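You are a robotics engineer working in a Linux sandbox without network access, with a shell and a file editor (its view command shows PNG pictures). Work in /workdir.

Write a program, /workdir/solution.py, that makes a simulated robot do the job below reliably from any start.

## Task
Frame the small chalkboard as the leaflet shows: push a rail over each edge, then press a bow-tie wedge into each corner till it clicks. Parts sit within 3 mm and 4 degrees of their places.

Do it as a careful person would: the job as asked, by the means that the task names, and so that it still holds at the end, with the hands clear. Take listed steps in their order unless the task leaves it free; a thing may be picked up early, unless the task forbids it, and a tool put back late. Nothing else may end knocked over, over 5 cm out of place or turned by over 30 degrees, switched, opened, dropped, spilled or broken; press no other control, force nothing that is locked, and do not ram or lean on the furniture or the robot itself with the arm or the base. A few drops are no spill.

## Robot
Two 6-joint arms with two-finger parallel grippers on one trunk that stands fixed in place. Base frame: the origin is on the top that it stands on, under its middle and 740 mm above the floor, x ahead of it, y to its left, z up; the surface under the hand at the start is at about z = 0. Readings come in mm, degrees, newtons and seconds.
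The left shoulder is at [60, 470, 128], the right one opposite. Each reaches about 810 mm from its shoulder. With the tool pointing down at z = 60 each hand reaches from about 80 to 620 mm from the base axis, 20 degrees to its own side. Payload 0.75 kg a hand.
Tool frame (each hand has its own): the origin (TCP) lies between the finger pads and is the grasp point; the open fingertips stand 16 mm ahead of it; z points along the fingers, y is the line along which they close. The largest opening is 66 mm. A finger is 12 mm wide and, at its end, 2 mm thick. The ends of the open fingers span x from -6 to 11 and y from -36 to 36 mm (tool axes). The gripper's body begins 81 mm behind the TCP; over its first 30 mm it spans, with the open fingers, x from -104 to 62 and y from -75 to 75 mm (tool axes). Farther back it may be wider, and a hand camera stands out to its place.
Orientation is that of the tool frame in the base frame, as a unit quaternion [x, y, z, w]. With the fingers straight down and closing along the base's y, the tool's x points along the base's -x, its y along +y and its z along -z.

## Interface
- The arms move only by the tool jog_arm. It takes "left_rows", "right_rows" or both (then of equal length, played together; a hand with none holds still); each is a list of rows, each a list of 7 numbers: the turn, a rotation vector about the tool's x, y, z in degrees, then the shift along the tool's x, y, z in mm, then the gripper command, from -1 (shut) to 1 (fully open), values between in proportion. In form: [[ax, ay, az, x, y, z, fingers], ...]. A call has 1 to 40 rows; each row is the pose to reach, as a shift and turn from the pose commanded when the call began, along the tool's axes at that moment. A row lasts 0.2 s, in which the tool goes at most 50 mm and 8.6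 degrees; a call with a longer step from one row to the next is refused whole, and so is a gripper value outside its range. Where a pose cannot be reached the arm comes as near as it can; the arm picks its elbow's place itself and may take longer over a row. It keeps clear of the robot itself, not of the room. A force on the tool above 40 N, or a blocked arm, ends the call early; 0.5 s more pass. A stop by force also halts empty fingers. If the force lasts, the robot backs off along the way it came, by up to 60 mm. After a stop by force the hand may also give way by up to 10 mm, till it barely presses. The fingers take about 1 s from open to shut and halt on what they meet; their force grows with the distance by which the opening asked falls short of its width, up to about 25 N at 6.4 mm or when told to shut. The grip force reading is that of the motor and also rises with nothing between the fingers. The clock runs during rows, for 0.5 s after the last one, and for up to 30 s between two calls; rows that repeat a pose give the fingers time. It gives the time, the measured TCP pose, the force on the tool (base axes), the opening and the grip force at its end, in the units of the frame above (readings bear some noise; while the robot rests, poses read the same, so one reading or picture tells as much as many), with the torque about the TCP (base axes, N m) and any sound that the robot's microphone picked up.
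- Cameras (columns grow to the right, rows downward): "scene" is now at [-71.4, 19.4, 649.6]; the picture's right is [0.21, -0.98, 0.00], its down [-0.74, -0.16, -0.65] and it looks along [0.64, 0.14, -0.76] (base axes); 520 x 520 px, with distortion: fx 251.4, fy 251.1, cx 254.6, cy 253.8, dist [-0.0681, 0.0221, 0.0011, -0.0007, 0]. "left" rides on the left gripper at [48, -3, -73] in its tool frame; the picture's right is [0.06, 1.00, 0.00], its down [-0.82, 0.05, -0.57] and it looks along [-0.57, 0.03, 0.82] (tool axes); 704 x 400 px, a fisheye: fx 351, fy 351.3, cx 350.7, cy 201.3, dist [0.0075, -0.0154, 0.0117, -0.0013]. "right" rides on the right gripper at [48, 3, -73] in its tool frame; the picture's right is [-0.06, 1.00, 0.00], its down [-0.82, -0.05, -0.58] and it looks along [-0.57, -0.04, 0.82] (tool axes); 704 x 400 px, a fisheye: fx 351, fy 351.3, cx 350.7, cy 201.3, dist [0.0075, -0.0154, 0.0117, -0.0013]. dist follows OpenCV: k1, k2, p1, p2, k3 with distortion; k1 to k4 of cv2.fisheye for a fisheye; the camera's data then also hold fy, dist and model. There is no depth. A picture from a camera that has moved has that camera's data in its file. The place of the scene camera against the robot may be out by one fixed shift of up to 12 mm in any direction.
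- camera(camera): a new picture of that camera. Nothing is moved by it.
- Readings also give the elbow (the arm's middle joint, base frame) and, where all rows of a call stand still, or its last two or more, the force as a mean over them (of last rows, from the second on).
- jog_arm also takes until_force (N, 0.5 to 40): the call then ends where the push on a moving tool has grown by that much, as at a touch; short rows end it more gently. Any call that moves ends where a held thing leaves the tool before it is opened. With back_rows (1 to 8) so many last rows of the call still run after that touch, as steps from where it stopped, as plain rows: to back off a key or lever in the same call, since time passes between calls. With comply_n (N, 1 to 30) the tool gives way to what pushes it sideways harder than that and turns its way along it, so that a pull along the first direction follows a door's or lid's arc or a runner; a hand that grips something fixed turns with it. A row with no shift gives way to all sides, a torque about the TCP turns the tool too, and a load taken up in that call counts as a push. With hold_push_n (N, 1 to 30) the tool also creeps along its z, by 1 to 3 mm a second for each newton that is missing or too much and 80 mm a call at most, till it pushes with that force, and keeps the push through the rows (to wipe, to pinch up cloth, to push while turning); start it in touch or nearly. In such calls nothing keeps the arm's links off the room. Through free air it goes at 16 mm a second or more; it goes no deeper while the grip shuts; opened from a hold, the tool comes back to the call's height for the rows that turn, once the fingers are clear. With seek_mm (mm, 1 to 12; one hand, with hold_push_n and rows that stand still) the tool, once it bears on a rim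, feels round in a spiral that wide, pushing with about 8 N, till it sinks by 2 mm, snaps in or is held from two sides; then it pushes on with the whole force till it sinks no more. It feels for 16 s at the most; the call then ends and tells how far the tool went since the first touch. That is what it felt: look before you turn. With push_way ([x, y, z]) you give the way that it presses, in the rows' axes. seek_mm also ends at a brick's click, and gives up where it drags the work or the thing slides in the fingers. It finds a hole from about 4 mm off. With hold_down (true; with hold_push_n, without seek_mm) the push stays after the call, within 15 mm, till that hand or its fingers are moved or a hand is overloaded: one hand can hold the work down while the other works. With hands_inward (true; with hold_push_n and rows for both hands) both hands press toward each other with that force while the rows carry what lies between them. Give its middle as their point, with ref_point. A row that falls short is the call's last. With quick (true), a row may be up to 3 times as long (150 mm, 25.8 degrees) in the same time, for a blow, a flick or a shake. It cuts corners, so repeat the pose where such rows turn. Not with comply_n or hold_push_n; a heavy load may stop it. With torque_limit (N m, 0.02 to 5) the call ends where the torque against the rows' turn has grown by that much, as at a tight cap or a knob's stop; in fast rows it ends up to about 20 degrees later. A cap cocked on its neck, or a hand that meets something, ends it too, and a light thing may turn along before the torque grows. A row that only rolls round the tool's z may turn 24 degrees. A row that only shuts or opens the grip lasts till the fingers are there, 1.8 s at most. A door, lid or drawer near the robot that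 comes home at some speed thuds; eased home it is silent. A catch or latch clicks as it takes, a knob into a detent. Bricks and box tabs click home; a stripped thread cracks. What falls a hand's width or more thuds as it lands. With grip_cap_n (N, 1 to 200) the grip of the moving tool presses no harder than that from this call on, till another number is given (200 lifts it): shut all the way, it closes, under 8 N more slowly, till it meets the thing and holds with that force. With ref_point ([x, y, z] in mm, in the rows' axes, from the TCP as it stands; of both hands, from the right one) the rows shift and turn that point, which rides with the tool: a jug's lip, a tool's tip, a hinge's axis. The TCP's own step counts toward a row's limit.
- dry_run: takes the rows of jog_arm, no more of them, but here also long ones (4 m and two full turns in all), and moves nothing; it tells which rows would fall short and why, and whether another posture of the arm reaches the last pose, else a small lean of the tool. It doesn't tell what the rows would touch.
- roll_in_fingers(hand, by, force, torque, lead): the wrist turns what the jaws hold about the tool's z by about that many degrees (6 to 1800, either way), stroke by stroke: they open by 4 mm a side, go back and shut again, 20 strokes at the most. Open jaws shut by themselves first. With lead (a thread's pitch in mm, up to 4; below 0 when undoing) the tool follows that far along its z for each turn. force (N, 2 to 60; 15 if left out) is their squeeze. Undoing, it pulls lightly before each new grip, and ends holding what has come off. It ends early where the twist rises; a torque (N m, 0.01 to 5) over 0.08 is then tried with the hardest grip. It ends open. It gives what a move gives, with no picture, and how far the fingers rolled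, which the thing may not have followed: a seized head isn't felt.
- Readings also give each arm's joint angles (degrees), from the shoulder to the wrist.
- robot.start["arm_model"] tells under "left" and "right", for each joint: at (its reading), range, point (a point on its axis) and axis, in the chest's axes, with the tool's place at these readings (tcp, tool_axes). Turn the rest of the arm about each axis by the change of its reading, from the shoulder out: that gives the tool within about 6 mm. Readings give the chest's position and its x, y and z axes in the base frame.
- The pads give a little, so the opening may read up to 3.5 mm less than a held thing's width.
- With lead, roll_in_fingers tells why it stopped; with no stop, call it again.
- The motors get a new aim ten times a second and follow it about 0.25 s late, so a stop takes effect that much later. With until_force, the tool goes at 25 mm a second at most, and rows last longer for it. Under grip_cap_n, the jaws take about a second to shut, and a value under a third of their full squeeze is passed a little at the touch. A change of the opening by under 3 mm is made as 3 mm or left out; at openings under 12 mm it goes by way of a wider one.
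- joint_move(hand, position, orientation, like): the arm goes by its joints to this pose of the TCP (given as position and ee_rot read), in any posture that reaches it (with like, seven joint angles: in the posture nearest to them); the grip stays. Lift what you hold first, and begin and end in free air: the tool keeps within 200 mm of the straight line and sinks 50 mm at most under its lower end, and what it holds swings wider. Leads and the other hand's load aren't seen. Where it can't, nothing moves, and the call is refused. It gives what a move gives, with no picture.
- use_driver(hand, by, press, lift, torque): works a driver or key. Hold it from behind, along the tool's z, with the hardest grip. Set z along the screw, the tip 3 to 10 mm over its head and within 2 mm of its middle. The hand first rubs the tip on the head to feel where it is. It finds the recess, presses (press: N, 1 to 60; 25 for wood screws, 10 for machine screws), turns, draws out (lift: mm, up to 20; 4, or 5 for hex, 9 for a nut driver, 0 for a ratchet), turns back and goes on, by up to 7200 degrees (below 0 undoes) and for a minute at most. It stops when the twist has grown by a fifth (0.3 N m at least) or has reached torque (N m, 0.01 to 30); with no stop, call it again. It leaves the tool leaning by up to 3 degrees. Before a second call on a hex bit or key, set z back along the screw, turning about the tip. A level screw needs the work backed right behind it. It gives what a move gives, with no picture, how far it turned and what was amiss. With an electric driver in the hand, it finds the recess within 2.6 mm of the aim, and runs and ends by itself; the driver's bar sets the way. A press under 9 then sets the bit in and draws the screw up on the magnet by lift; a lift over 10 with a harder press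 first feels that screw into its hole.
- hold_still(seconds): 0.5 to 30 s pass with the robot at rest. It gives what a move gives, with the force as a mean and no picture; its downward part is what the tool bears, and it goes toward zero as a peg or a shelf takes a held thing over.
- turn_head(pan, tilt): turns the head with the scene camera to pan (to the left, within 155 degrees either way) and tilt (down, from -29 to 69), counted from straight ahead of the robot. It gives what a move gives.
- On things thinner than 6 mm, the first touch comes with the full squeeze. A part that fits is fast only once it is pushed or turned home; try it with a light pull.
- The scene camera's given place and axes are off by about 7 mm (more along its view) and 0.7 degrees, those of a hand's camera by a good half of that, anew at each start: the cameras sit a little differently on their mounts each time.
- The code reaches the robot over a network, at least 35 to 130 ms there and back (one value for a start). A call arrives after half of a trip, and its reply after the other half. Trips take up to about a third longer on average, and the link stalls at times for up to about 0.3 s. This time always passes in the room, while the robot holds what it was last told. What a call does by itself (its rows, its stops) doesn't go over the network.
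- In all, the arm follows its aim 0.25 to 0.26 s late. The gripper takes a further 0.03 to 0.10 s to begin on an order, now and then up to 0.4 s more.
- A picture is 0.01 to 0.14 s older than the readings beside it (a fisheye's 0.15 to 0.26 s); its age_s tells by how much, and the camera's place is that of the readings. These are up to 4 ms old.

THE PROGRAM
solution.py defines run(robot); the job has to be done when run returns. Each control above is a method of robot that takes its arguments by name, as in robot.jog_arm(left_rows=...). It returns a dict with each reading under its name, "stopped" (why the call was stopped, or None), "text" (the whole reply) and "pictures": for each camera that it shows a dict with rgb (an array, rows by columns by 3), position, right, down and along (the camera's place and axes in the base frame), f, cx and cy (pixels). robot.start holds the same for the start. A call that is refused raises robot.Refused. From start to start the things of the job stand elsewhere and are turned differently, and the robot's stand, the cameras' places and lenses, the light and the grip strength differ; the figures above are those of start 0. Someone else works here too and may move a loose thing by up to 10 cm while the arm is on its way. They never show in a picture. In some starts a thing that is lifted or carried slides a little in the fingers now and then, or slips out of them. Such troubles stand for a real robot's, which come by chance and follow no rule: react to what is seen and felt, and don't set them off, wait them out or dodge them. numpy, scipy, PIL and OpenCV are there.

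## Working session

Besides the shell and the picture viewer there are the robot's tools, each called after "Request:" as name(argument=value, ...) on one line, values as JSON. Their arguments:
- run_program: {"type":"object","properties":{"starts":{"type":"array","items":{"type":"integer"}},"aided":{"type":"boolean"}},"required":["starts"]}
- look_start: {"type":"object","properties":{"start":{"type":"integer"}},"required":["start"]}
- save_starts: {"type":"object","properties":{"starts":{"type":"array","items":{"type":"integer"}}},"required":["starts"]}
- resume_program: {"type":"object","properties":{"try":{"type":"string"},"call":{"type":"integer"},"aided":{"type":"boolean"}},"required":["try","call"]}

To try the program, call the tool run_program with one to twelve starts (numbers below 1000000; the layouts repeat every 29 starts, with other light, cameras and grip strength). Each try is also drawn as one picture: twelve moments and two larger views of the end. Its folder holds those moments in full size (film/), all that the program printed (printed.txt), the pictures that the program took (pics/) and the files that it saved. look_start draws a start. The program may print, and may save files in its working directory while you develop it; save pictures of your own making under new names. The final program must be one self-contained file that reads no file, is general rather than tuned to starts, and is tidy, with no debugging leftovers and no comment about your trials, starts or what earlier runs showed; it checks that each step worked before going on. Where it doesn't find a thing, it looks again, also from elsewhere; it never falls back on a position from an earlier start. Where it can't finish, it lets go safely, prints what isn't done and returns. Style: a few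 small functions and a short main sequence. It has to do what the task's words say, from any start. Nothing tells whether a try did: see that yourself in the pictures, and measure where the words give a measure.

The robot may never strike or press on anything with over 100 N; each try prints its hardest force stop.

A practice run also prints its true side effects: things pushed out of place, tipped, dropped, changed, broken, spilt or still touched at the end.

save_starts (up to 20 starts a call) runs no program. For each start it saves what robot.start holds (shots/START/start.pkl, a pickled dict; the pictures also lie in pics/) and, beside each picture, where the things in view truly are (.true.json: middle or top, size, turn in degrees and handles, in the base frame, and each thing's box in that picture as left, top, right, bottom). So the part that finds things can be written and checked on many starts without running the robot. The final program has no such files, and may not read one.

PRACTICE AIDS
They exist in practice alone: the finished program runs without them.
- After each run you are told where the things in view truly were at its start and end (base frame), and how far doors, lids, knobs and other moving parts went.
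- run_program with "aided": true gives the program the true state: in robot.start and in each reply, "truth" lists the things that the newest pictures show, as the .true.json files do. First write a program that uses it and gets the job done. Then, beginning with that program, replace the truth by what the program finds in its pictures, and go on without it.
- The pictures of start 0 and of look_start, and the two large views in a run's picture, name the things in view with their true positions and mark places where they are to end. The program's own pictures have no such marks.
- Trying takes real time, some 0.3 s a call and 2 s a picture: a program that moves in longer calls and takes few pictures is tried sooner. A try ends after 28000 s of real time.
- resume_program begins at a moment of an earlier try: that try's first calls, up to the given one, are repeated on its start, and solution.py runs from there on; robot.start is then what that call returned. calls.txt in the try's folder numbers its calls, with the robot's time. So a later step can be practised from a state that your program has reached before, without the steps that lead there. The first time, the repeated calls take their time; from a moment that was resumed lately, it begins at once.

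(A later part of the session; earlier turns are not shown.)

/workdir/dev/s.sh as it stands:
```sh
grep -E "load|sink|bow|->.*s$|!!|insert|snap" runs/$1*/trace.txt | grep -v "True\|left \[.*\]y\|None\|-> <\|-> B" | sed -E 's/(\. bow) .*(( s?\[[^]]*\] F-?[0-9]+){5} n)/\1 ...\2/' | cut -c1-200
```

```bash
cd /workdir && bash dev/s.sh 064; cat dev/hooks.py | head -120
```

```text
runs/064_start35/trace.txt: 43         -> (right [ 8.85  0.   22.16]y0l-20s0 [152.17 125.43 269.17]) 1.3s
runs/064_start35/trace.txt: 52        load [0.98 0.94] [-0.82  0.01  0.9  -0.04 -0.66  0.13] w 35.4
runs/064_start35/trace.txt: 54        load [0.95 0.8 ] [-0.11  0.07  0.26 -0.03 -0.15  0.13] w 35.4
runs/064_start35/trace.txt: 87         -> (right [ 0.   4.  22.4]y90l0s0 [134 -76 120]) 0.0s
runs/064_start35/trace.txt: 97        load [0.88 0.53] [-0.86  0.1   2.22  0.01 -0.38  0.02] w 26.9
runs/064_start35/trace.txt: 99          load [1. 1.] [-0.05  0.06  0.39 -0.   -0.56  0.05] w 26.9
runs/064_start35/trace.txt:106         -> (right [ 4.   0.  22.9]y0l0s0 [258.89  16.83  -0.52]) 0.0s
runs/064_start35/trace.txt:115        load [0.92 0.85] [-0.32  0.02  1.03  0.09 -0.12  0.1 ] w 35.7
runs/064_start35/trace.txt:118        load [0.88 0.85] [-0.02  0.08 -0.06  0.05  0.04  0.12] w 35.7
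runs/064_start35/trace.txt:128        !! look Trouble('a part is not where it was')
runs/064_start35/trace.txt:128      !! steer Trouble('a part is not where it was')
runs/064_start35/trace.txt:128    !! fit_rail Trouble('a part is not where it was')
runs/064_start35/trace.txt:133         -> (right [ 4.   0.  22.9]y0l0s0 [263.7   17.5    0.73]) 0.0s
runs/064_start35/trace.txt:142        load [0.87 0.85] [-0.24  0.12  0.6   0.01 -0.48  0.02] w 35.4
runs/064_start35/trace.txt:144        load [0.9 0.9] [ 0.01  0.14  0.15  0.05 -0.09  0.02] w 35.4
runs/064_start35/trace.txt:186        load [0.96 0.83] [-1.42 -0.17  2.83 -0.01 -0.39 -0.02] w 26.9
runs/064_start35/trace.txt:188          load [0.98 0.92] [-0.16 -0.27  0.4   0.   -0.51 -0.03] w 26.9
runs/064_start35/trace.txt:204        load [0.91 0.83] [-0.46 -0.15  0.92 -0.1   0.17  0.1 ] w 35.4
runs/064_start35/trace.txt:206        load [0.79 0.66] [-0.02 -0.16  0.01 -0.04  0.04  0.07] w 35.4
runs/064_start35/trace.txt:248        load [0.92 0.81] [ 1.53 -0.26  6.03 -0.03  1.2   0.12] w 35.4
runs/064_start35/trace.txt:251        load [0.72 0.68] [ 1.53 -0.18  4.11  0.04  0.82  0.05] w 35.4
runs/064_start35/trace.txt:344      load [1. 1.] [-0.43 -0.11  3.66 -0.01 -0.62 -0.02] w 26.9
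runs/064_start35/trace.txt:344    insert left 270 [172.78  34.53 -44.44]
runs/064_start35/trace.txt:346        load [0.96 0.94] [-0.12 -0.15  0.61 -0.01 -0.54 -0.01] w 26.9
runs/064_start35/trace.txt:347      sink left [ 5.7  -0.15 24.28] [172.78  34.57  20.6 ]
runs/064_start35/trace.txt:362        . bow ... [0.1 0.0 22.5] F7 s[-0.2 -0.9 19.1] F1 [-0.2 -0.9 18.8] F2 [-0.1 -0.9 16.8] F1 [-0.1 -0.8 16.5] F1 n 12
runs/064_start35/trace.txt:363       -> 4.53 0.0s
runs/064_start35/trace.txt:387        #  ['heard: snap']
runs/064_start35/trace.txt:387      . bow ... [-0.1 -0.9 26.9] F15 [0.1 -1.5 26.8] F16 [0.1 -1.7 26.8] F18 [0.2 -2.0 26.7] F19 [-0.3 -1.7 26.0] F20 n 15
runs/064_start35/trace.txt:409      load [0.71 0.  ] [-0.87  0.02  2.25 -0.03 -0.22  0.04] w 26.9
runs/064_start35/trace.txt:409    insert left 0 [353.12  36.95  45.88]
runs/064_start35/trace.txt:412        load [0.98 0.97] [-0.03 -0.06  3.42 -0.01 -0.56 -0.02] w 26.9
runs/064_start35/trace.txt:413      sink left [ 4.63 -0.07 25.13] [353.27  37.29  20.6 ]
runs/064_start35/trace.txt:430        . bow ... [-0.5 0.7 22.9] F1 [-0.1 -0.2 22.2] F3 [-0.4 0.0 18.7] F1 [-0.2 -0.2 17.8] F2 [-0.3 -0.2 16.0] F2 n 12
runs/064_start35/trace.txt:431       -> 4.57 0.1s
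runs/064_start35/trace.txt:455        #  ['heard: snap']
runs/064_start35/trace.txt:455      . bow ... [1.0 -1.1 25.7] F10 [1.0 -1.3 25.6] F12 [1.0 -1.4 25.6] F15 [0.9 -1.4 25.7] F15 [1.1 -1.6 25.4] F18 n 15
runs/064_start35/trace.txt:479      load [0.67 0.06] [-0.63  0.01  2.24 -0.02 -0.25  0.04] w 26.9
runs/064_start35/trace.txt:479    insert left 90 [350.73 218.01 315.45]
runs/064_start35/trace.txt:482        load [1. 1.] [-0.04 -0.08 -0.05 -0.01 -0.57  0.01] w 26.9
runs/064_start35/trace.txt:483      sink left [ 5.47 -0.08 25.65] [351.23 217.77  20.6 ]
runs/064_start35/trace.txt:520        . bow ... s[1.5 -0.2 19.6] F8 [1.4 -0.3 19.7] F6 s[1.5 -0.6 19.6] F7 [1.6 -0.7 19.6] F9 s[1.5 -1.2 19.4] F11 n 20
runs/064_start35/trace.txt:521       -> 1.14 0.1s
runs/064_start35/trace.txt:524        load [0.96 0.94] [-0.04 -0.07  2.63 -0.03 -3.05  0.03] w 26.9
runs/064_start35/trace.txt:525      sink left [ 5.08 -0.07 28.17] [350.92 217.46  20.6 ]
runs/064_start35/trace.txt:549        . bow ... [-0.1 0.3 20.1] F1 [0.4 -0.2 19.0] F2 [0.5 -0.2 18.1] F3 [0.5 -0.2 18.0] F4 [0.5 -0.3 17.9] F8 n 16
runs/064_start35/trace.txt:550       -> 2.78 0.1s
runs/064_start35/trace.txt:553        load [1.02 1.  ] [-0.08 -0.05  0.43 -0.01 -1.24  0.01] w 26.9
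runs/064_start35/trace.txt:554      sink left [ 4.94 -0.06 28.34] [349.88 218.18  20.6 ]
runs/064_start35/trace.txt:587        . bow ... [0.4 -0.7 22.5] F1 [0.4 -0.5 21.3] F2 [0.5 -0.5 19.8] F2 [1.0 -0.9 17.2] F2 [1.1 -0.4 16.4] F2 n 16
runs/064_start35/trace.txt:588       -> 4.25 0.1s
runs/064_start35/trace.txt:612        #  ['heard: snap']
runs/064_start35/trace.txt:612      . bow ... [1.1 -0.8 25.3] F8 [1.2 -1.0 25.2] F10 [1.3 -1.0 25.2] F13 [1.4 -1.0 25.0] F17 [1.6 -1.0 24.3] F20 n 14
runs/064_start35/trace.txt:644       -> (right [-6.53  0.   21.8 ]y180l-10s0 [198 -44  30]) 0.0s
runs/064_start35/trace.txt:672      load [0.79 0.  ] [-0.6   0.03  2.91 -0.05 -0.15  0.08] w 26.9
runs/064_start35/trace.txt:672    insert left 180 [ 170.95  214.05 -133.91]
runs/064_start35/trace.txt:675        load [0.91 0.85] [-0.03 -0.01 -0.18 -0.02 -0.28  0.01] w 26.9
runs/064_start35/trace.txt:676      sink left [ 2.42 -0.   23.43] [171.   213.78  20.6 ]
runs/064_start35/trace.txt:698        . bow ... [0.1 -0.4 20.1] F3 [0.3 -0.7 19.7] F3 [0.4 -0.5 19.2] F5 [0.4 -0.5 19.1] F7 s[0.8 -0.6 16.1] F3 n 18
runs/064_start35/trace.txt:699       -> 4.48 0.1s
runs/064_start35/trace.txt:723        #  ['heard: snap']
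runs/064_start35/trace.txt:723      . bow ... [0.5 -1.2 26.7] F10 [0.5 -1.4 26.6] F14 [0.7 -1.5 26.5] F15 [0.8 -1.4 26.5] F18 [0.6 -2.0 25.7] F20 n 14
runs/064_start36/trace.txt: 38        load [0.88 0.78] [ 0.16  0.01  0.13 -0.01 -0.16 -0.04] w 35.6
runs/064_start36/trace.txt: 40        load [0.87 0.78] [ 0.03  0.01 -0.01 -0.01  0.01 -0.05] w 35.6
runs/064_start36/trace.txt: 80         -> False 0.3s
runs/064_start36/trace.txt: 91        !! fetch Trouble('a part slipped out of the fingers')
runs/064_start36/trace.txt: 91      !! lay_rail Trouble('a part slipped out of the fingers')
runs/064_start36/trace.txt: 91    !! fit_rail Trouble('a part slipped out of the fingers')
runs/064_start36/trace.txt:103     -> ([[0.05, 1.0, -0.07], [-1.0, 0.05, -0.01], [-0.01, 0.07, 1.0]], array([469.15,  98.14,   1.23])) 3.6s
runs/064_start36/trace.txt:117        load [0.89 0.78] [-0.09 -0.08 -0.05 -0.04  0.1   0.03] w 35.8
runs/064_start36/trace.txt:120        load [0.82 0.76] [-0.   -0.12  0.05 -0.05 -0.03  0.02] w 35.8
runs/064_start36/trace.txt:167         -> (right [ 4.   0.  22.9]y0l0s0 [198 -44 135]) 1.0s
runs/064_start36/trace.txt:177        load [0.92 0.91] [-0.18  0.2   0.18  0.08  0.07  0.16] w 35.6
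runs/064_start36/trace.txt:179          load [0.88 0.75] [-0.02  0.19  0.18  0.11 -0.11  0.18] w 35.6
runs/064_start36/trace.txt:196        load [0.86 0.75] [ 0.2   0.01 -0.42 -0.03  0.04  0.06] w 35.6
runs/064_start36/trace.txt:199        load [0.83 0.71] [ 0.02  0.01 -0.07 -0.03  0.04  0.03] w 35.6
runs/064_start36/trace.txt:245        load [0.88 0.78] [ 0.04 -0.    0.78  0.02 -0.16  0.19] w 35.6
runs/064_start36/trace.txt:247        load [0.81 0.76] [-0.    0.01  0.08  0.03 -0.05  0.19] w 35.6
runs/064_start36/trace.txt:295      load [0.89 0.5 ] [-1.17  0.02  2.25  0.02 -0.25 -0.03] w 26.8
runs/064_start36/trace.txt:295    insert left 270 [270.24  39.47 -45.94]
runs/064_start36/trace.txt:297        load [0.91 0.8 ] [-0.09 -0.05  0.34  0.01 -0.37 -0.03] w 26.8
runs/064_start36/trace.txt:298      sink left [ 3.13 -0.07 21.87] [269.96  39.76  20.6 ]
runs/064_start36/trace.txt:310        . bow ... [0.2 -1.1 22.4] F7 s[0.4 -1.3 22.4] F5 [0.4 -1.3 22.4] F3 [0.5 -1.4 22.3] F7 s[0.5 -1.5 22.3] F10 n 10
runs/064_start36/trace.txt:311       -> -1.67 0.0s
runs/064_start36/trace.txt:314        load [1.02 1.  ] [-0.11 -0.06 -0.02  0.03 -2.7  -0.06] w 26.8
runs/064_start36/trace.txt:315      sink left [ 2.88 -0.06 21.61] [270.69  39.89  20.6 ]
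runs/064_start36/trace.txt:317        !! sink Trouble('a part slipped out of the fingers')
runs/064_start36/trace.txt:317      !! insert Trouble('a part slipped out of the fingers')
runs/064_start36/trace.txt:317    !! fit_wedge Trouble('a part slipped out of the fingers')
runs/064_start36/trace.txt:330     -> ([[-0.67, -0.42, 0.61], [0.73, -0.26, 0.63], [-0.11, 0.87, 0.48]], array([274.23,  38.04,  26.52])) 1.6s
runs/064_start36/trace.txt:357     -> ([[-1.0, -0.07, 0.04], [0.04, -0.06, 1.0], [-0.07, 1.0, 0.06]], array([199.85, -45.1 ,   8.07])) 1.5s
runs/064_start36/trace.txt:384     -> ([[1.0, 0.01, -0.06], [-0.01, 1.0, -0.02], [0.06, 0.02, 1.0]], array([199.14, -41.72,  -0.29])) 1.6s
runs/064_start36/trace.txt:403      load [1.03 0.25] [-1.53  0.02  3.32  0.02  0.01 -0.07] w 26.8
runs/064_start36/trace.txt:403    insert left 270 [270.3   39.7  -45.86]
runs/064_start36/trace.txt:406        load [0.45 0.12] [ 0.34 -0.02 -0.01  0.01 -0.32 -0.03] w 26.7
runs/064_start36/trace.txt:407      sink left [-0.29 -0.04 20.94] [270.23  40.53  20.6 ]
runs/064_start36/trace.txt:431        . bow ... [-0.4 -0.1 22.1] F5 [-0.2 -0.2 22.0] F6 s[-0.2 -0.2 22.0] F9 [-0.1 -0.3 21.9] F9 s[-0.0 -0.5 21.8] F12 n 12
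runs/064_start36/trace.txt:432       -> -1.21 0.1s
runs/064_start36/trace.txt:435        load [0.78 0.  ] [-1.63 -0.04  3.81  0.02 -0.55 -0.07] w 26.7
runs/064_start36/trace.txt:435      !! insert Trouble('the rails do not meet in a corner')
runs/064_start36/trace.txt:435    !! fit_wedge Trouble('the rails do not meet in a corner')
runs/064_start36/trace.txt:541      load [1.02 1.  ] [-0.99 -0.02  1.74 -0.   -0.49 -0.01] w 26.8
runs/064_start36/trace.txt:541    insert left 270 [271.19  40.31 -45.85]
runs/064_start36/trace.txt:544        load [0.9  0.84] [-0.16 -0.02  0.3  -0.01 -0.32  0.01] w 26.8
runs/064_start36/trace.txt:545      sink left [ 2.11 -0.02 24.13] [271.1   40.31  20.6 ]
runs/064_start36/trace.txt:561        . bow ... [-0.7 0.7 22.4] F1 [-0.2 -0.4 21.1] F2 [-0.4 -0.0 19.1] F0 [-0.4 0.1 17.5] F1 [-0.2 -0.1 16.4] F2 n 13
runs/064_start36/trace.txt:562       -> 4.27 0.0s
runs/064_start36/trace.txt:582        #  ['heard: snap']
runs/064_start36/trace.txt:582      . bow ... [-0.1 0.1 26.5] F6 [0.0 0.0 26.5] F7 [0.0 -0.1 26.4] F8 [0.2 -0.3 26.3] F12 [0.1 -0.4 25.7] F13 n 11
runs/064_start36/trace.txt:626      load [0.98 0.88] [-0.93 -0.01  1.44  0.01 -0.03 -0.03] w 26.8
runs/064_start36/trace.txt:626    insert left 0 [450.78  38.46  44.25]
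runs/064_start36/trace.txt:628        load [0.93 0.91] [-0.02 -0.01  0.13  0.   -0.08 -0.01] w 26.8
runs/064_start36/trace.txt:629      sink left [ 4.65 -0.01 21.99] [450.79  38.1   20.6 ]
runs/064_start36/trace.txt:649        . bow ... [0.0 -0.3 19.4] F1 [0.3 -0.3 17.4] F2 [0.3 -0.3 17.4] F4 [0.4 -0.5 17.3] F5 [0.4 -0.5 17.3] F8 n 12
runs/064_start36/trace.txt:650       -> 3.28 0.1s
runs/064_start36/trace.txt:675        #  ['heard: snap']
runs/064_start36/trace.txt:675      . bow ... [0.5 -1.7 26.1] F17 [0.6 -1.8 26.0] F18 [0.8 -1.8 25.8] F18 [0.9 -2.0 25.8] F20 [1.2 -2.7 25.0] F20 n 15
runs/064_start36/trace.txt:711       -> (right [-10.91   0.    20.  ]y180l-30s0 [198 -44  30]) 0.0s
runs/064_start36/trace.txt:740      load [0.98 0.8 ] [-0.66  0.06  1.78  0.01 -0.31 -0.01] w 26.8
runs/064_start36/trace.txt:740    insert left 90 [453.84 217.16 134.34]
runs/064_start36/trace.txt:742        load [1. 1.] [-0.06 -0.05  0.12 -0.   -0.36 -0.02] w 26.8
runs/064_start36/trace.txt:743      sink left [ 4.69 -0.05 22.46] [453.85 217.26  20.6 ]
runs/064_start36/trace.txt:755        . bow ... [0.1 0.4 24.0] F1 [-0.3 0.5 19.9] F1 [-0.1 0.3 19.7] F3 [0.0 0.3 18.4] F3 [-0.0 0.2 16.6] F1 n 10
runs/064_start36/trace.txt:756       -> 4.33 0.0s
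runs/064_start36/trace.txt:789      . bow ... [1.9 -0.9 24.7] F33 [2.2 -1.0 24.8] F33 [2.4 -1.2 24.7] F36 [2.7 -1.3 24.6] F35 [3.2 -1.5 24.9] F4 n 24
runs/064_start36/trace.txt:824      . bow ... [2.8 -1.9 24.8] F32 [2.9 -2.0 24.8] F34 [3.3 -2.0 24.8] F35 [3.5 -2.0 24.8] F35 [3.8 -2.2 24.9] F5 n 26
runs/064_start36/trace.txt:826    !! fit_wedge Trouble('a wedge did not click')
runs/064_start36/trace.txt:840     -> ([[-0.69, -0.68, -0.24], [0.72, -0.62, -0.31], [0.06, -0.39, 0.92]], array([461.36, 217.93,  13.65])) 1.6s
runs/064_start36/trace.txt:848        !! grasp Trouble('the fingers met something beside a part')
runs/064_start36/trace.txt:848      !! lay_flat Trouble('the fingers met something beside a part')
runs/064_start36/trace.txt:848    !! recover Trouble('the fingers met something beside a part')
runs/064_start36/trace.txt:862     -> ([[-0.68, -0.64, -0.35], [0.73, -0.59, -0.34], [0.01, -0.49, 0.87]], array([462.39, 218.03,  14.66])) 1.6s
runs/064_start36/trace.txt:890     -> ([[0.52, -0.85, 0.07], [-0.85, -0.49, 0.2], [-0.14, -0.17, -0.98]], array([193.5 , -48.55,  13.23])) 1.6s
runs/064_start36/trace.txt:917     -> ([[-0.52, 0.12, -0.85], [-0.85, -0.06, 0.51], [0.01, 0.99, 0.14]], array([203.02, -46.05,   7.95])) 1.5s
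runs/064_start36/trace.txt:942     -> ([[1.0, 0.02, -0.02], [-0.02, 1.0, -0.04], [0.02, 0.04, 1.0]], array([197.81, -39.93,  -0.56])) 1.4s
runs/064_start36/trace.txt:961      load [0.74 0.  ] [-0.94  0.02  2.23  0.01 -0.16 -0.02] w 26.8
runs/064_start36/trace.txt:961    insert left 90 [459.35 213.96 132.78]
runs/064_start36/trace.txt:964        load [1. 1.] [-0.05 -0.01  0.06  0.01 -0.43 -0.04] w 26.8
runs/064_start36/trace.txt:965      sink left [ 4.47 -0.03 20.61] [459.   213.79  20.6 ]
runs/064_start36/trace.txt:982        . bow ... [0.0 0.3 19.4] F1 [0.1 0.3 19.3] F5 [0.1 0.1 18.2] F5 s[0.8 -0.6 18.0] F3 [0.8 -0.6 17.9] F5 n 13
runs/064_start36/trace.txt:983       -> 2.72 0.1s
runs/064_start36/trace.txt:986        load [0.98 0.97] [-0.09 -0.02  0.01  0.02 -2.02 -0.05] w 26.8
runs/064_start36/trace.txt:987      sink left [ 4.32 -0.02 20.45] [458.85 213.89  20.6 ]
runs/064_start36/trace.txt:1010        . bow ... [0.6 -0.2 19.0] F3 [0.5 -0.3 18.4] F3 [0.5 -0.3 18.4] F5 [0.6 -0.4 18.3] F6 s[1.4 -0.8 18.2] F11 n 15
runs/064_start36/trace.txt:1011       -> 2.30 0.1s
runs/064_start36/trace.txt:1014        load [1. 1.] [-0.17 -0.    1.45 -0.   -0.57 -0.01] w 26.8
runs/064_start36/trace.txt:1015      sink left [ 4.17 -0.01 21.66] [458.54 213.11  20.6 ]
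runs/064_start36/trace.txt:1033        . bow ... [0.8 -0.3 21.6] F1 [1.0 -0.1 20.7] F3 [1.2 -0.0 17.5] F2 [1.2 -0.0 17.4] F4 [1.4 -0.2 17.3] F7 n 14
runs/064_start36/trace.txt:1034       -> 3.30 0.1s
runs/064_start36/trace.txt:1055        #  ['heard: snap']
runs/064_start36/trace.txt:1055      . bow ... [-0.8 0.3 26.5] F7 [-0.5 0.1 26.3] F10 [-0.4 0.1 26.3] F13 [-0.4 0.0 26.2] F16 [-0.4 0.1 24.7] F14 n 12
runs/064_start36/trace.txt:1087       -> (right [-0.  -4.  22.4]y-90l0s0 [198 -44   0]) 0.0s
< truncated lines 153-857 >
...he right camera does not find the board')
runs/064_start51/trace.txt:539          !! calibrate Trouble('the right camera does not find the board')
runs/064_start51/trace.txt:539        !! easiest Trouble('the right camera does not find the board')
runs/064_start51/trace.txt:539      !! fetch Trouble('the right camera does not find the board')
runs/064_start51/trace.txt:539    !! fit_wedge Trouble('the right camera does not find the board')
runs/064_start51/trace.txt:553          !! calibrate Trouble('the right camera does not find the board')
runs/064_start51/trace.txt:553        !! easiest Trouble('the right camera does not find the board')
runs/064_start51/trace.txt:553      !! fetch Trouble('the right camera does not find the board')
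runs/064_start51/trace.txt:553    !! fit_wedge Trouble('the right camera does not find the board')
runs/064_start51/trace.txt:567          !! calibrate Trouble('the right camera does not find the board')
runs/064_start51/trace.txt:567        !! easiest Trouble('the right camera does not find the board')
runs/064_start51/trace.txt:567      !! fetch Trouble('the right camera does not find the board')
runs/064_start51/trace.txt:567    !! fit_wedge Trouble('the right camera does not find the board')
runs/064_start51/trace.txt:581          !! calibrate Trouble('the right camera does not find the board')
runs/064_start51/trace.txt:581        !! easiest Trouble('the right camera does not find the board')
runs/064_start51/trace.txt:581      !! fetch Trouble('the right camera does not find the board')
runs/064_start51/trace.txt:581    !! fit_wedge Trouble('the right camera does not find the board')
runs/064_start51/trace.txt:595          !! calibrate Trouble('the right camera does not find the board')
runs/064_start51/trace.txt:595        !! easiest Trouble('the right camera does not find the board')
runs/064_start51/trace.txt:595      !! fetch Trouble('the right camera does not find the board')
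runs/064_start51/trace.txt:595    !! fit_wedge Trouble('the right camera does not find the board')
runs/064_start52/trace.txt: 38        load [0.83 0.78] [-0.42 -0.12  2.55 -0.05  0.   -0.09] w 35.6
runs/064_start52/trace.txt: 40        load [0.77 0.71] [-0.02 -0.09  0.11 -0.05 -0.06 -0.08] w 35.6
runs/064_start52/trace.txt: 84          !! look Trouble('a part is not where it was')
runs/064_start52/trace.txt: 84        !! fetch Trouble('a part is not where it was')
runs/064_start52/trace.txt: 84      !! lay_rail Trouble('a part is not where it was')
runs/064_start52/trace.txt: 84    !! fit_rail Trouble('a part is not where it was')
runs/064_start52/trace.txt: 99        load [1. 1.] [-0.95 -0.15  0.78  0.04 -0.09 -0.12] w 26.8
runs/064_start52/trace.txt:101          load [1.02 1.  ] [-0.05 -0.22  0.03  0.03 -0.13 -0.12] w 26.8
runs/064_start52/trace.txt:120         -> (right [-6.53  0.   22.8 ]y180l-10s0 [363.18  24.64   0.52]) 0.9s
runs/064_start52/trace.txt:130        load [0.96 0.96] [ 0.02  0.09  0.68 -0.08 -0.46 -0.02] w 35.6
runs/064_start52/trace.txt:133        load [0.75 0.64] [-0.05  0.06  0.4  -0.02 -0.32  0.02] w 35.6
runs/064_start52/trace.txt:169        !! look Trouble('a part is not where it was')
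runs/064_start52/trace.txt:169      !! steer Trouble('a part is not where it was')
runs/064_start52/trace.txt:169    !! fit_rail Trouble('a part is not where it was')
runs/064_start52/trace.txt:172        !! survey Trouble('the board has been moved')
runs/064_start52/trace.txt:172      !! lay_rail Trouble('the board has been moved')
runs/064_start52/trace.txt:172    !! fit_rail Trouble('the board has been moved')
runs/064_start52/trace.txt:199         -> (right [ 4.   0.  22.9]y0l0s0 [166 -76 135]) 0.0s
runs/064_start52/trace.txt:208        load [0.79 0.75] [ 0.15  0.12  0.29 -0.07 -0.3   0.11] w 35.6
runs/064_start52/trace.txt:210          load [0.87 0.76] [-0.01  0.03  0.32  0.   -0.2   0.09] w 35.6
runs/064_start52/trace.txt:227        load [0.86 0.73] [-0.27 -0.1   0.14 -0.03 -0.29 -0.01] w 35.6
runs/064_start52/trace.txt:229        load [0.6  0.49] [ 0.01 -0.16  0.09 -0.04 -0.03 -0.04] w 35.6
runs/064_start52/trace.txt:279        load [0.89 0.5 ] [-1.07 -0.06  2.13  0.   -0.31 -0.02] w 26.8
runs/064_start52/trace.txt:280          !! carry Trouble('a part slipped out of the fingers')
runs/064_start52/trace.txt:280        !! fetch Trouble('a part slipped out of the fingers')
runs/064_start52/trace.txt:280      !! lay_rail Trouble('a part slipped out of the fingers')
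runs/064_start52/trace.txt:280    !! fit_rail Trouble('a part slipped out of the fingers')
runs/064_start52/trace.txt:293     -> ([[0.96, -0.04, -0.29], [-0.29, -0.12, -0.95], [0.0, 0.99, -0.12]], array([343.04, 245.45,   8.21])) 1.5s
runs/064_start52/trace.txt:318     -> ([[-0.03, 0.97, -0.24], [-1.0, -0.02, 0.04], [0.04, 0.24, 0.97]], array([201.28,  52.31,  -1.1 ])) 1.4s
runs/064_start52/trace.txt:334        load [0.84 0.81] [ 0.13  0.    0.25  0.01 -0.28  0.07] w 35.6
runs/064_start52/trace.txt:336        load [0.03 0.  ] [ 0.03 -0.03  6.01  0.    0.16  0.  ] w 35.6
runs/064_start52/trace.txt:336        !! carry Trouble('a part slipped in the fingers')
runs/064_start52/trace.txt:336      !! lay_rail Trouble('a part slipped in the fingers')
runs/064_start52/trace.txt:336    !! fit_rail Trouble('a part slipped in the fingers')
runs/064_start52/trace.txt:354     -> ([[0.03, 1.0, -0.0], [-1.0, 0.03, 0.01], [0.01, 0.0, 1.0]], array([268.39, 130.86,   0.62])) 3.6s
runs/064_start52/trace.txt:357        !! survey Trouble('the board has been moved')
runs/064_start52/trace.txt:357      !! lay_rail Trouble('the board has been moved')
runs/064_start52/trace.txt:357    !! fit_rail Trouble('the board has been moved')
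runs/064_start52/trace.txt:367          !! grasp Trouble('the fingers met something beside a part')
runs/064_start52/trace.txt:367        !! fetch Trouble('the fingers met something beside a part')
runs/064_start52/trace.txt:367      !! lay_rail Trouble('the fingers met something beside a part')
runs/064_start52/trace.txt:367    !! fit_rail Trouble('the fingers met something beside a part')
runs/064_start52/trace.txt:379          !! grasp Trouble('the fingers met something beside a part')
runs/064_start52/trace.txt:379        !! fetch Trouble('the fingers met something beside a part')
runs/064_start52/trace.txt:379      !! lay_rail Trouble('the fingers met something beside a part')
runs/064_start52/trace.txt:379    !! fit_rail Trouble('the fingers met something beside a part')
runs/064_start52/trace.txt:390          !! grasp Trouble('the fingers met something beside a part')
runs/064_start52/trace.txt:390        !! fetch Trouble('the fingers met something beside a part')
runs/064_start52/trace.txt:390      !! lay_rail Trouble('the fingers met something beside a part')
runs/064_start52/trace.txt:390    !! fit_rail Trouble('the fingers met something beside a part')
runs/064_start52/trace.txt:401          !! grasp Trouble('the fingers met something beside a part')
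runs/064_start52/trace.txt:401        !! fetch Trouble('the fingers met something beside a part')
runs/064_start52/trace.txt:401      !! lay_rail Trouble('the fingers met something beside a part')
runs/064_start52/trace.txt:401    !! fit_rail Trouble('the fingers met something beside a part')
runs/064_start52/trace.txt:412          !! grasp Trouble('the fingers met something beside a part')
runs/064_start52/trace.txt:412        !! fetch Trouble('the fingers met something beside a part')
runs/064_start52/trace.txt:412      !! lay_rail Trouble('the fingers met something beside a part')
runs/064_start52/trace.txt:412    !! fit_rail Trouble('the fingers met something beside a part')

import pickle, time, sys
np.set_printoptions(precision=2,suppress=True,linewidth=200)
LOG=[];MOV=[];TAG=[''];DEPTH=[0];OUT=open('trace.txt','w');WORLD=[None];NCALL=[0]
def note(*a):
    print(f'{NCALL[0]:3d}','  '*DEPTH[0],*a,file=OUT,flush=True)
_fit=fit
def fit(*a):
    global LAST
    LAST=_fit(*a); return LAST
_picture=Arm.picture
def picture(self,data=None):
    P=_picture(self,data); d=dict(P.data); d['png']=cv2.imencode('.jpg',d.pop('rgb')[...,::-1],[1,97])[1]
    W=self.world; nm={BOARD:'B',RAIL:'R',WEDGE:'W'}
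    LOG.append(dict(arm=self.name,data=d,reply={k:v for k,v in self.reply.items() if k not in('pictures','truth','arm_model')},x=W.x.copy(),cov=np.float32(W.cov),cam=(P.p,P.R),tag=TAG[0],call=NCALL[0],
        parts=[(nm[p.shape],p.slot,p.z) for p in W.parts],load=self.load and (nm[self.load.part.shape],self.load.R,self.load.t),after=[])); return P
Arm.picture=picture
def fmt(v):
    if isinstance(v,Part): return {BOARD:'B',RAIL:'R',WEDGE:'W'}[v.shape]+str(v.pose)
    if isinstance(v,Arm): return v.name
    if callable(v): return ''
    if isinstance(v,(World,Picture,Head,Load)): return ''
    if isinstance(v,tuple) and len(v)==2 and np.shape(v[1])==(3,3):
        M=v[1]@DOWN; return f'{v[0]}y{bearing(M[:,0]):.0f}l{np.degrees(np.arcsin(M[2,0])):.0f}s{np.degrees(np.arcsin(M[2,1])):.0f}'
    if np.shape(v) == (3,3) if isinstance(v,np.ndarray) else False:
        M=v@DOWN; return f'y{bearing(M[:,0]):.0f}l{np.degrees(np.arcsin(M[2,0])):.0f}s{np.degrees(np.arcsin(M[2,1])):.0f}'
    if isinstance(v,(list,tuple)): return '('+' '.join(map(fmt,v[:4]))+')' if len(v)<9 else f'<{len(v)}>'
    if isinstance(v,float): return f'{v:.2f}'
    return str(v)
def traced(name):
    f=globals().get(name)
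    if f is None: return
    def g(*a,**k):
        note(name,*map(fmt,a)); DEPTH[0]+=1; old=TAG[0]; TAG[0]=name; t=time.process_time()
        try: r=f(*a,**k)
        except Exception as e:
            note('!!',name,repr(e)); raise
        finally: DEPTH[0]-=1; TAG[0]=old
        if name=='locate': note(' ->',r and (r[0].round(2).tolist(),r[1]),'%.1fs'%(time.process_time()-t))
        if name in('easiest','look','detours','sink'): note(' ->',fmt(r),'%.1fs'%(time.process_time()-t))
        if name=='survey': note(' ->',*map(fmt,a[0].parts),'%.1fs'%(time.process_time()-t))
        return r
    g.__name__=name; globals()[name]=g
for n in 'calibrate survey look detours easiest grasp carry release set_down fetch steer fit_rail lay_rail fit_wedge insert sink press let_go recover locate lay_flat close_corner draw_out'.split(): traced(n)
_fb=follow_board
def follow_board(world,picture):
    s,p=next(search(picture,BOARD,world.board.pose,130,cell=3)); d=p-world.board.pose; note('board %.2f'%s,d[:2],'%.1f'%wrap(d[2],90)); _fb(world,picture)
_measure=Eye.measure
def measure(self,picture,reach,part=None,**k):
    r=_measure(self,picture,reach,part,**k); W=self.world; parts=[part or W.board]+W.frame()
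    if TAG[0] not in('insert','close_corner') or not r: note('measure',r,np.array(LAST[2:]),fmt(parts[0]),'jit %.2f %.2f'%(norm(LAST[0][-6:-3]),norm(LAST[0][-3:])),*([W.x[self.slot][:8]] if TAG[0]=='calibrate' else []),
       *([relative(W.rails[e].pose,W.home(e)) for e in W.rails] if TAG[0] in('steer','close_corners','insert') or part in W.rails.values() else []))
    if LOG and isinstance(self,Arm):
        LOG[-1]['x1']=LAST[0].copy(); LOG[-1]['parts1']=[({BOARD:'B',RAIL:'R',WEDGE:'W'}[p.shape],p.slot,p.z) for p in dict.fromkeys(parts+W.parts)]
    return r
_ms=Eye.measure_socket
def ms(self,picture,corner):
    r=_ms(self,picture,corner); W=self.world; note('   gaps',*[relative(*W.pockets(c)) for c in EDGES],'share %.2f'%LAST[2]); LOG[-1]['x1']=np.append(W.x,np.zeros(6)); return r
Eye.measure_socket=ms
_move=Arm.move
def move(self,*goals,**k):
    q0=self.q; c0=inverse(self.side,*self.command); _move(self,*goals,**k); r=not self.reply['stopped']; p,R=self.pose()
    MOV.append(dict(arm=self.name,q0=q0,c0=c0,goals=[self.joints(*g) for g in goals],q=self.q,cmd=inverse(self.side,*self.command),tag=TAG[0],load=bool(self.load),call=NCALL[0],ok=r,F=self.force))
    if TAG[0] in('grasp','steer','set_down','insert','sink','press','fit_wedge') or not r: note('. move',r,'z %.1f'%goals[-1][0][2],'miss',p-goals[-1][0],rotvec(R@goals[-1][1].T),'F',self.force)
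    return r
Arm.move=move
SND=[]; _send=Arm.send
def send(self,aims,**k):
    q0,a0=self.q,self.aim
    try: return _send(self,aims,**k)
    finally: SND.append(dict(arm=self.name,call=NCALL[0],q0=q0,a0=a0,aims=np.float32(aims[-6:]),q=self.q,F=self.force,by=sys._getframe(1).f_code.co_name,tag=TAG[0],load=bool(self.load),stopped=bool(self.reply['stopped']),J=self.reply[self.name+'_joint angles']))
Arm.send=send
_lu=Arm.line_up; _bow=Arm.bow; AIMED=[None]
def lateral(self):
    point,target=AIMED[0]; pl=lambda q:(lambda p,R:p+R@point)(*self.pose_at(q)); a=pl(self.q); d=pl(self.q+.1*np.eye(6)[1])-a
    return '[%.1f %.1f %.1f]'%(*(a+d*(target[2]-a[2])/d[2]-target)[:2],a[2])
def lu(self,point,target,within):
    AIMED[0]=point,target; n=NCALL[0]; _lu(self,point,target,within)
    if NCALL[0]>n or within<.4: note('. lined up',NCALL[0]-n,lateral(self))
def bow(self,*a):
    out=BOWED; out.clear()
    try:
        for _ in _bow(self,*a): out.append('%s F%.0f'%(lateral(self),self.force[2])); yield
    finally: note('. bow',*out[-12:],'n',len(out))
_stir=Arm.stir; BOWED=[]
def stir_(self): _stir(self); BOWED.append('s%s F%.0f'%(lateral(self),self.force[2]))
_ot=Arm.open_to
def ot(self,w):
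    _ot(self,w)
    if TAG[0]=='close_corner' and w<12: note('. open',w,self.width,self.reply['left_finger_force'],self.place(TIP))
_nudge=Arm.nudge
def nudge(self,point,shift):
    a=self.place(point); R=self.pose()[1]; _nudge(self,point,shift); note('. nudge',shift,'got',self.place(point)-a,'%.2f'%rotvec(self.pose()[1]@R.T)[2],'lead',(self.aim-self.q)[3:],'F',self.force)
Arm.nudge=nudge; Arm.line_up=lu; Arm.bow=bow; Arm.stir=stir_; Arm.open_to=ot
Eye.measure=measure
_lm=Load.measure
def lm(self,picture):
    try: return _lm(self,picture)
    finally:
        note('load',np.array(LAST[2:]),LAST[0],'w',self.arm.width); LOG[-1]['load1']=(LOG[-1]['load'][0],self.R,self.t)
Load.measure=lm
def extra(r): return [l for l in r['text'].split('\n') if l and not l.startswith(('left_','right_','chest','head','time_s','left joints','right joints','stops so'))]
class Spy:
    def __init__(s,r): s._r=r; s.start=r.start; s.Refused=r.Refused
    def __getattr__(s,n):
        def g(*a,**k):
            NCALL[0]+=1; r=getattr(s._r,n)(*a,**k)
            if n in('jog_arm','hold_still','joint_move'):
                e=[l[:60] for l in extra(r) if not l.startswith(('stopped','mean','the force'))]
                if e or r['stopped']: note('  #',(r['stopped'] or '')[:330],e)
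            return r
        return g
def truth(robot,names=('rail','board','wedge')):
    r=robot.camera(camera='scene')
    note('truth',[(t['name'][-4:],*map(int,t['centre']),int(t['yaw']),t['tilt']) for t in r.get('truth',[]) if t['name'].endswith(names)])
def snapshot(world,name):
    W=world; keep=W.robot; objs=[W,W.left,W.right]
    for o in objs: o.robot=None
    for A in objs[1:]: A.reply={k:v for k,v in A.reply.items() if k not in('pictures','truth','arm_model')}
    def enc(o):
```

```bash
cd /workdir && diff dev/src_059/i_job.py src/i_job.py; cat dev/t63.py; cat dev/t67.py; cat dev/s.sh
```

```text
127c127
<     """Sets the wedge in the hand into a socket."""
---
>     """Sets the wedge in the hand into a socket. Where it stops on the rim, it aims anew by the rim's height."""
129c129
<     for aim in 0, 0, 0.8, -0.8, 0:
---
>     for aside in 0, 0, 0.7, -0.7, 0:
132,133c132,136
<         socket = world.socket(corner)
<         goal = shifted(socket, 0, aim, 180 * (abs(wrap(goal[2] - socket[2])) > 90))
---
>         socket, lower = world.socket(corner), world.rim_depths.get(corner, 0)
>         goal = shifted(socket, 0, aside, 180 * (abs(wrap(goal[2] - socket[2])) > 90))
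>         # The camera looks at a slant, so a socket that lies lower than it seems is also farther off.
>         sight = arm.place(load.t) - arm.camera()[0]
>         goal[:2] += lower * sight[:2] / norm(sight)
135c138,140
<         if sink(arm, load.t, on_mat(goal, RAIL_TOP - CHAMFER)) > 1:
---
>         depth = sink(arm, load.t, on_mat(goal, RAIL_TOP - CHAMFER))
>         world.rim_depths[corner] = np.clip(depth + 0.3, -2, 2)
>         if depth > np.clip(lower + 2.3, 1, 3.2):
"""table of all sinks"""
import sys,glob,re,pickle,numpy as np
rows=[]
for d in sorted(sum((glob.glob(f'/workdir/runs/{int(r):03d}_start*') for r in sys.argv[1:]),[])):
    try: T=open(d+'/trace.txt').read().split('\n')
    except: continue
    try: SND=pickle.load(open(d+'/snd.pkl','rb'))
    except: SND=[]
    k=0;corner=None;hold=''
    for i,l in enumerate(T):
        w=l.split()
        if len(w)<3: continue
        B=re.findall(r'\[([^\]]*)\]',l)
        if w[1]=='insert': corner=int(w[3]); k=0; goal=[float(v) for v in B[0].split()]; hold=lasthold
        if w[1]=='->' and '(left' in l: lasthold=re.findall(r'y(-?\d+)l(-?\d+)',l)[0]
        if w[1]=='gaps' and corner is not None: gaps=B[(270,0,90,180).index(corner)]
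        if w[1]=='sink':
            j=next((m for m in range(i,len(T)) if T[m].split()[1:2] in(['->'],['!!'])),None)
            if '->' not in T[j]: continue
            depth=float(T[j].split()[2]); bow=T[j-1]
            st=[(s,*map(float,p.split()),float(F)) for s,p,F in re.findall(r'(s?)\[([^\]]*)\] F(-?\d+)',bow)]
            c=next((s for s in st if s[4]>=4 and s[3]<26.5),st[-1])
            nxt=next((T[m] for m in range(j,min(j+8,len(T))) if T[m].split()[1:2]==['load']),None)
            rock=float(re.findall(r'\[([^\]]*)\]',nxt)[1].split()[4]) if nxt and depth<=1 else float('nan')
            yaw=goal[2]+int(hold[0]); a=np.radians(yaw)
            # camera side direction (world) = yaw
            cx=c[1]*np.cos(a)+c[2]*np.sin(a); cy=-c[1]*np.sin(a)+c[2]*np.cos(a)
            print(d[14:].ljust(12),w[0].rjust(4),'c%3d'%corner,'k',k,'yaw%5.0f l%3s'%((yaw+180)%360-180,hold[1]),'t',B[0].ljust(18),'gap',gaps.ljust(18),'contact z%.1f back%5.1f side%5.1f'%(c[3],cx,cy),'depth%5.1f'%depth,'s%d'%bow.count(' s['),'rock%5.1f'%rock)
            k+=1
"""where the wedge was when it met the rim, and how it went on"""
import sys,glob,re,pickle,numpy as np
rows=[]
for d in sorted(sum((glob.glob(f'/workdir/runs/{int(r):03d}_start*') for r in sys.argv[1:]),[])):
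    try: T=open(d+'/trace.txt').read().split('\n')
    except: continue
    k=0;corner=None;hold=''
    for i,l in enumerate(T):
        w=l.split()
        if len(w)<3: continue
        B=re.findall(r'\[([^\]]*)\]',l)
        if w[1]=='insert': corner=int(w[3]); k=0; goal=[float(v) for v in B[0].split()]; hold=lasthold
        if w[1]=='->' and '(left' in l: lasthold=re.findall(r'y(-?\d+)l(-?\d+)',l)[0]
        if w[1]=='sink':
            j=next((m for m in range(i,len(T)) if T[m].split()[1:2] in(['->'],['!!'])),None)
            if '->' not in T[j]: continue
            depth=float(T[j].split()[2]); bow=T[j-1]
            st=np.array([(s=='s',*map(float,p.split()),float(F)) for s,p,F in re.findall(r'(s?)\[([^\]]*)\] F(-?\d+)',bow)])
            yaw=goal[2]+int(hold[0]); a=np.radians(yaw); aim=[0,0,.8,-.8,0][k]
            # the aim is along the goal's y
            ab=aim*np.cos(np.radians(goal[2]+90-yaw))
            back=st[:,1]*np.cos(a)+st[:,2]*np.sin(a)+ab; side=-st[:,1]*np.sin(a)+st[:,2]*np.cos(a)
            m=next((n for n in range(len(st)) if st[n,3]<21.5 or st[n,4]>=4 and st[n,3]<26),len(st)-1)
            rows.append((d[14:],int(w[0]),corner,k,(yaw+180)%360-180,int(hold[1]),back[m],side[m],back[-1],side[-1],depth,bow.count(' s['),st[m,3]))
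            k+=1

last=None
for i,r in enumerate(rows):
    series=r[3]>0 or r[10]<2.7 or i+1<len(rows) and rows[i+1][3]>0
    if series: print('%-12s %4d c%3d k%d yaw%5.0f l%3d  rim back%5.1f side%5.1f  end back%5.1f side%5.1f depth%5.1f s%d z%5.1f'%r)
grep -E "load|sink|bow|->.*s$|!!|insert|snap" runs/$1*/trace.txt | grep -v "True\|left \[.*\]y\|None\|-> <\|-> B" | sed -E 's/(\. bow) .*(( s?\[[^]]*\] F-?[0-9]+){5} n)/\1 ...\2/' | cut -c1-200
```

```bash
cd /workdir && python dev/t67.py 64 | cut -c1-130 | head -100
```

```text
064_start35   483 c 90 k0 yaw -135 l  0  rim back  0.0 side  0.4  end back -0.2 side  1.9 depth  1.1 s3 z 19.7
064_start35   525 c 90 k1 yaw -135 l  0  rim back -0.1 side -0.3  end back -0.1 side  0.6 depth  2.8 s0 z 20.1
064_start35   554 c 90 k2 yaw -135 l  0  rim back -0.7 side  0.6  end back -1.3 side  1.1 depth  4.2 s0 z 21.3
064_start36   298 c270 k0 yaw -136 l  0  rim back  0.7 side  0.9  end back  0.7 side  1.4 depth -1.7 s2 z 22.4
064_start36   407 c270 k0 yaw -136 l-30  rim back  0.4 side -0.2  end back  0.3 side  0.4 depth -1.2 s2 z 22.1
064_start36   965 c 90 k0 yaw -137 l  0  rim back -0.2 side -0.2  end back -0.2 side  1.0 depth  2.7 s1 z 19.4
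064_start36   987 c 90 k1 yaw -137 l  0  rim back -0.2 side  0.5  end back -0.5 side  1.5 depth  2.3 s1 z 19.4
064_start36  1015 c 90 k2 yaw -137 l  0  rim back  0.1 side  0.8  end back -0.1 side  1.1 depth  3.3 s0 z 20.7
064_start38   668 c180 k0 yaw  -45 l  0  rim back  0.2 side -0.1  end back  1.4 side -0.6 depth  1.8 s3 z 21.1
064_start38   697 c180 k1 yaw  -45 l  0  rim back  0.1 side  0.4  end back  0.4 side -0.2 depth -2.3 s2 z 22.6
064_start38   728 c180 k2 yaw  -45 l  0  rim back  0.4 side  0.1  end back  0.6 side -0.4 depth  0.8 s1 z 21.0
064_start38   763 c180 k3 yaw  -45 l  0  rim back -0.9 side -0.4  end back -0.3 side -0.8 depth  0.4 s2 z 21.3
064_start38   789 c180 k4 yaw  -45 l  0  rim back  0.5 side -0.1  end back  0.6 side -0.0 depth -2.6 s0 z 23.2
064_start39   371 c  0 k0 yaw  -45 l 10  rim back  0.4 side  0.2  end back  0.6 side  0.1 depth -3.1 s0 z 23.7
064_start39   614 c 90 k0 yaw -135 l  0  rim back  0.4 side -0.8  end back  0.2 side  0.2 depth -1.4 s3 z 22.2
064_start39   633 c 90 k1 yaw -135 l  0  rim back -0.0 side -0.1  end back -0.2 side -0.1 depth -0.7 s4 z 21.9
064_start39   667 c 90 k2 yaw -135 l  0  rim back  0.4 side -0.8  end back  0.4 side -0.1 depth  4.0 s1 z 20.1
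064_start39   831 c180 k0 yaw  -45 l  0  rim back  0.9 side  0.1  end back  1.6 side  0.2 depth -1.3 s2 z 22.1
064_start39   859 c180 k1 yaw  -45 l  0  rim back  0.1 side  0.6  end back -0.1 side  0.4 depth  3.8 s1 z 20.0
064_start41   269 c270 k0 yaw -134 l  0  rim back -0.2 side -1.0  end back -0.1 side  1.0 depth  0.4 s2 z 21.3
064_start41   289 c270 k1 yaw -134 l  0  rim back -0.4 side -0.2  end back  0.3 side  1.3 depth  2.5 s3 z 20.3
064_start41   325 c270 k2 yaw -134 l  0  rim back -1.0 side -0.9  end back -1.0 side -0.1 depth  0.3 s2 z 21.1
064_start41   348 c270 k3 yaw -134 l  0  rim back  0.5 side  0.1  end back  0.7 side  0.9 depth  2.3 s1 z 21.3
064_start41   373 c270 k4 yaw -134 l  0  rim back -0.5 side -0.3  end back -0.8 side -0.1 depth  1.0 s3 z 20.7
064_start41   518 c  0 k0 yaw  -44 l 20  rim back  0.4 side  0.1  end back  1.5 side -0.4 depth  2.4 s2 z 20.6
064_start42   452 c 90 k0 yaw   45 l 30  rim back -0.2 side -0.8  end back  1.6 side -1.4 depth -1.4 s2 z 22.2
064_start42   476 c 90 k1 yaw   45 l 30  rim back -0.4 side  0.6  end back  1.1 side -1.0 depth  1.4 s4 z 22.4
064_start46   640 c 90 k0 yaw -136 l  0  rim back  0.4 side -1.8  end back -0.3 side  1.1 depth  1.1 s4 z 21.4
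064_start46   663 c 90 k1 yaw -136 l  0  rim back  0.2 side -0.9  end back -0.1 side  0.6 depth  0.8 s3 z 20.9
064_start46   696 c 90 k2 yaw -136 l  0  rim back  0.9 side  0.3  end back  0.4 side  1.2 depth -1.2 s3 z 21.7
064_start46   723 c 90 k3 yaw -136 l  0  rim back -0.7 side  0.4  end back -0.8 side  0.3 depth  0.0 s3 z 20.7
064_start46   751 c 90 k4 yaw -136 l  0  rim back  0.4 side -0.1  end back -0.0 side  1.4 depth  0.8 s4 z 19.8
064_start46   820 c 90 k0 yaw -135 l  0  rim back  0.2 side -0.8  end back -0.0 side  1.0 depth  0.7 s3 z 21.2
064_start46   855 c 90 k1 yaw -135 l  0  rim back -0.0 side  0.1  end back -0.5 side  0.9 depth  3.0 s1 z 20.7
064_start46   881 c 90 k2 yaw -135 l  0  rim back  0.7 side -0.3  end back  0.2 side  0.5 depth  2.7 s0 z 20.7
064_start46   917 c 90 k3 yaw -135 l  0  rim back -1.5 side -0.1  end back -2.0 side  0.2 depth  0.1 s2 z 20.8
064_start46   959 c 90 k4 yaw -135 l  0  rim back -0.1 side  0.3  end back -0.2 side  1.8 depth  3.0 s1 z 20.2
064_start46  1163 c180 k0 yaw  -46 l  0  rim back -0.6 side  0.1  end back -0.4 side  0.3 depth  2.6 s0 z 20.4
064_start46  1195 c180 k1 yaw  -46 l  0  rim back -0.4 side -0.0  end back -0.1 side -0.2 depth  2.5 s0 z 21.4
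064_start46  1221 c180 k2 yaw  -46 l  0  rim back -0.6 side -0.1  end back -0.5 side  0.0 depth  2.5 s3 z 22.0
064_start46  1250 c180 k3 yaw  -46 l  0  rim back  0.6 side -0.2  end back  1.5 side -0.3 depth  2.8 s0 z 20.9
064_start46  1271 c180 k4 yaw  -46 l  0  rim back  0.9 side  0.1  end back  1.8 side  0.0 depth -1.5 s2 z 21.9
064_start46  1336 c180 k0 yaw  -46 l  0  rim back -0.2 side -0.1  end back  0.4 side  0.1 depth  2.7 s0 z 20.9
064_start47   438 c 90 k0 yaw -135 l  0  rim back -0.4 side  0.7  end back -0.6 side  1.5 depth -1.5 s2 z 22.4
064_start47   464 c 90 k1 yaw -135 l  0  rim back  0.8 side  0.1  end back -0.4 side  1.1 depth  3.1 s1 z 21.2
064_start48   527 c 90 k0 yaw -134 l  0  rim back  0.1 side -0.6  end back -0.7 side  0.7 depth  0.1 s3 z 20.9
064_start48   572 c 90 k1 yaw -134 l  0  rim back -0.4 side -0.1  end back -0.4 side  0.1 depth -0.0 s2 z 21.0
064_start48   598 c 90 k2 yaw -134 l  0  rim back  0.8 side  0.4  end back  0.6 side  0.8 depth  2.8 s1 z 21.2
064_start49   468 c 90 k0 yaw -135 l-10  rim back  0.6 side  0.1  end back -0.1 side  0.8 depth -1.2 s2 z 21.8
064_start49   507 c 90 k1 yaw -135 l-10  rim back  0.2 side  0.5  end back  0.2 side  0.9 depth  3.9 s1 z 22.0
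064_start49   601 c180 k0 yaw  -45 l-30  rim back  0.1 side  0.4  end back -0.7 side  1.1 depth  2.5 s1 z 19.6
```

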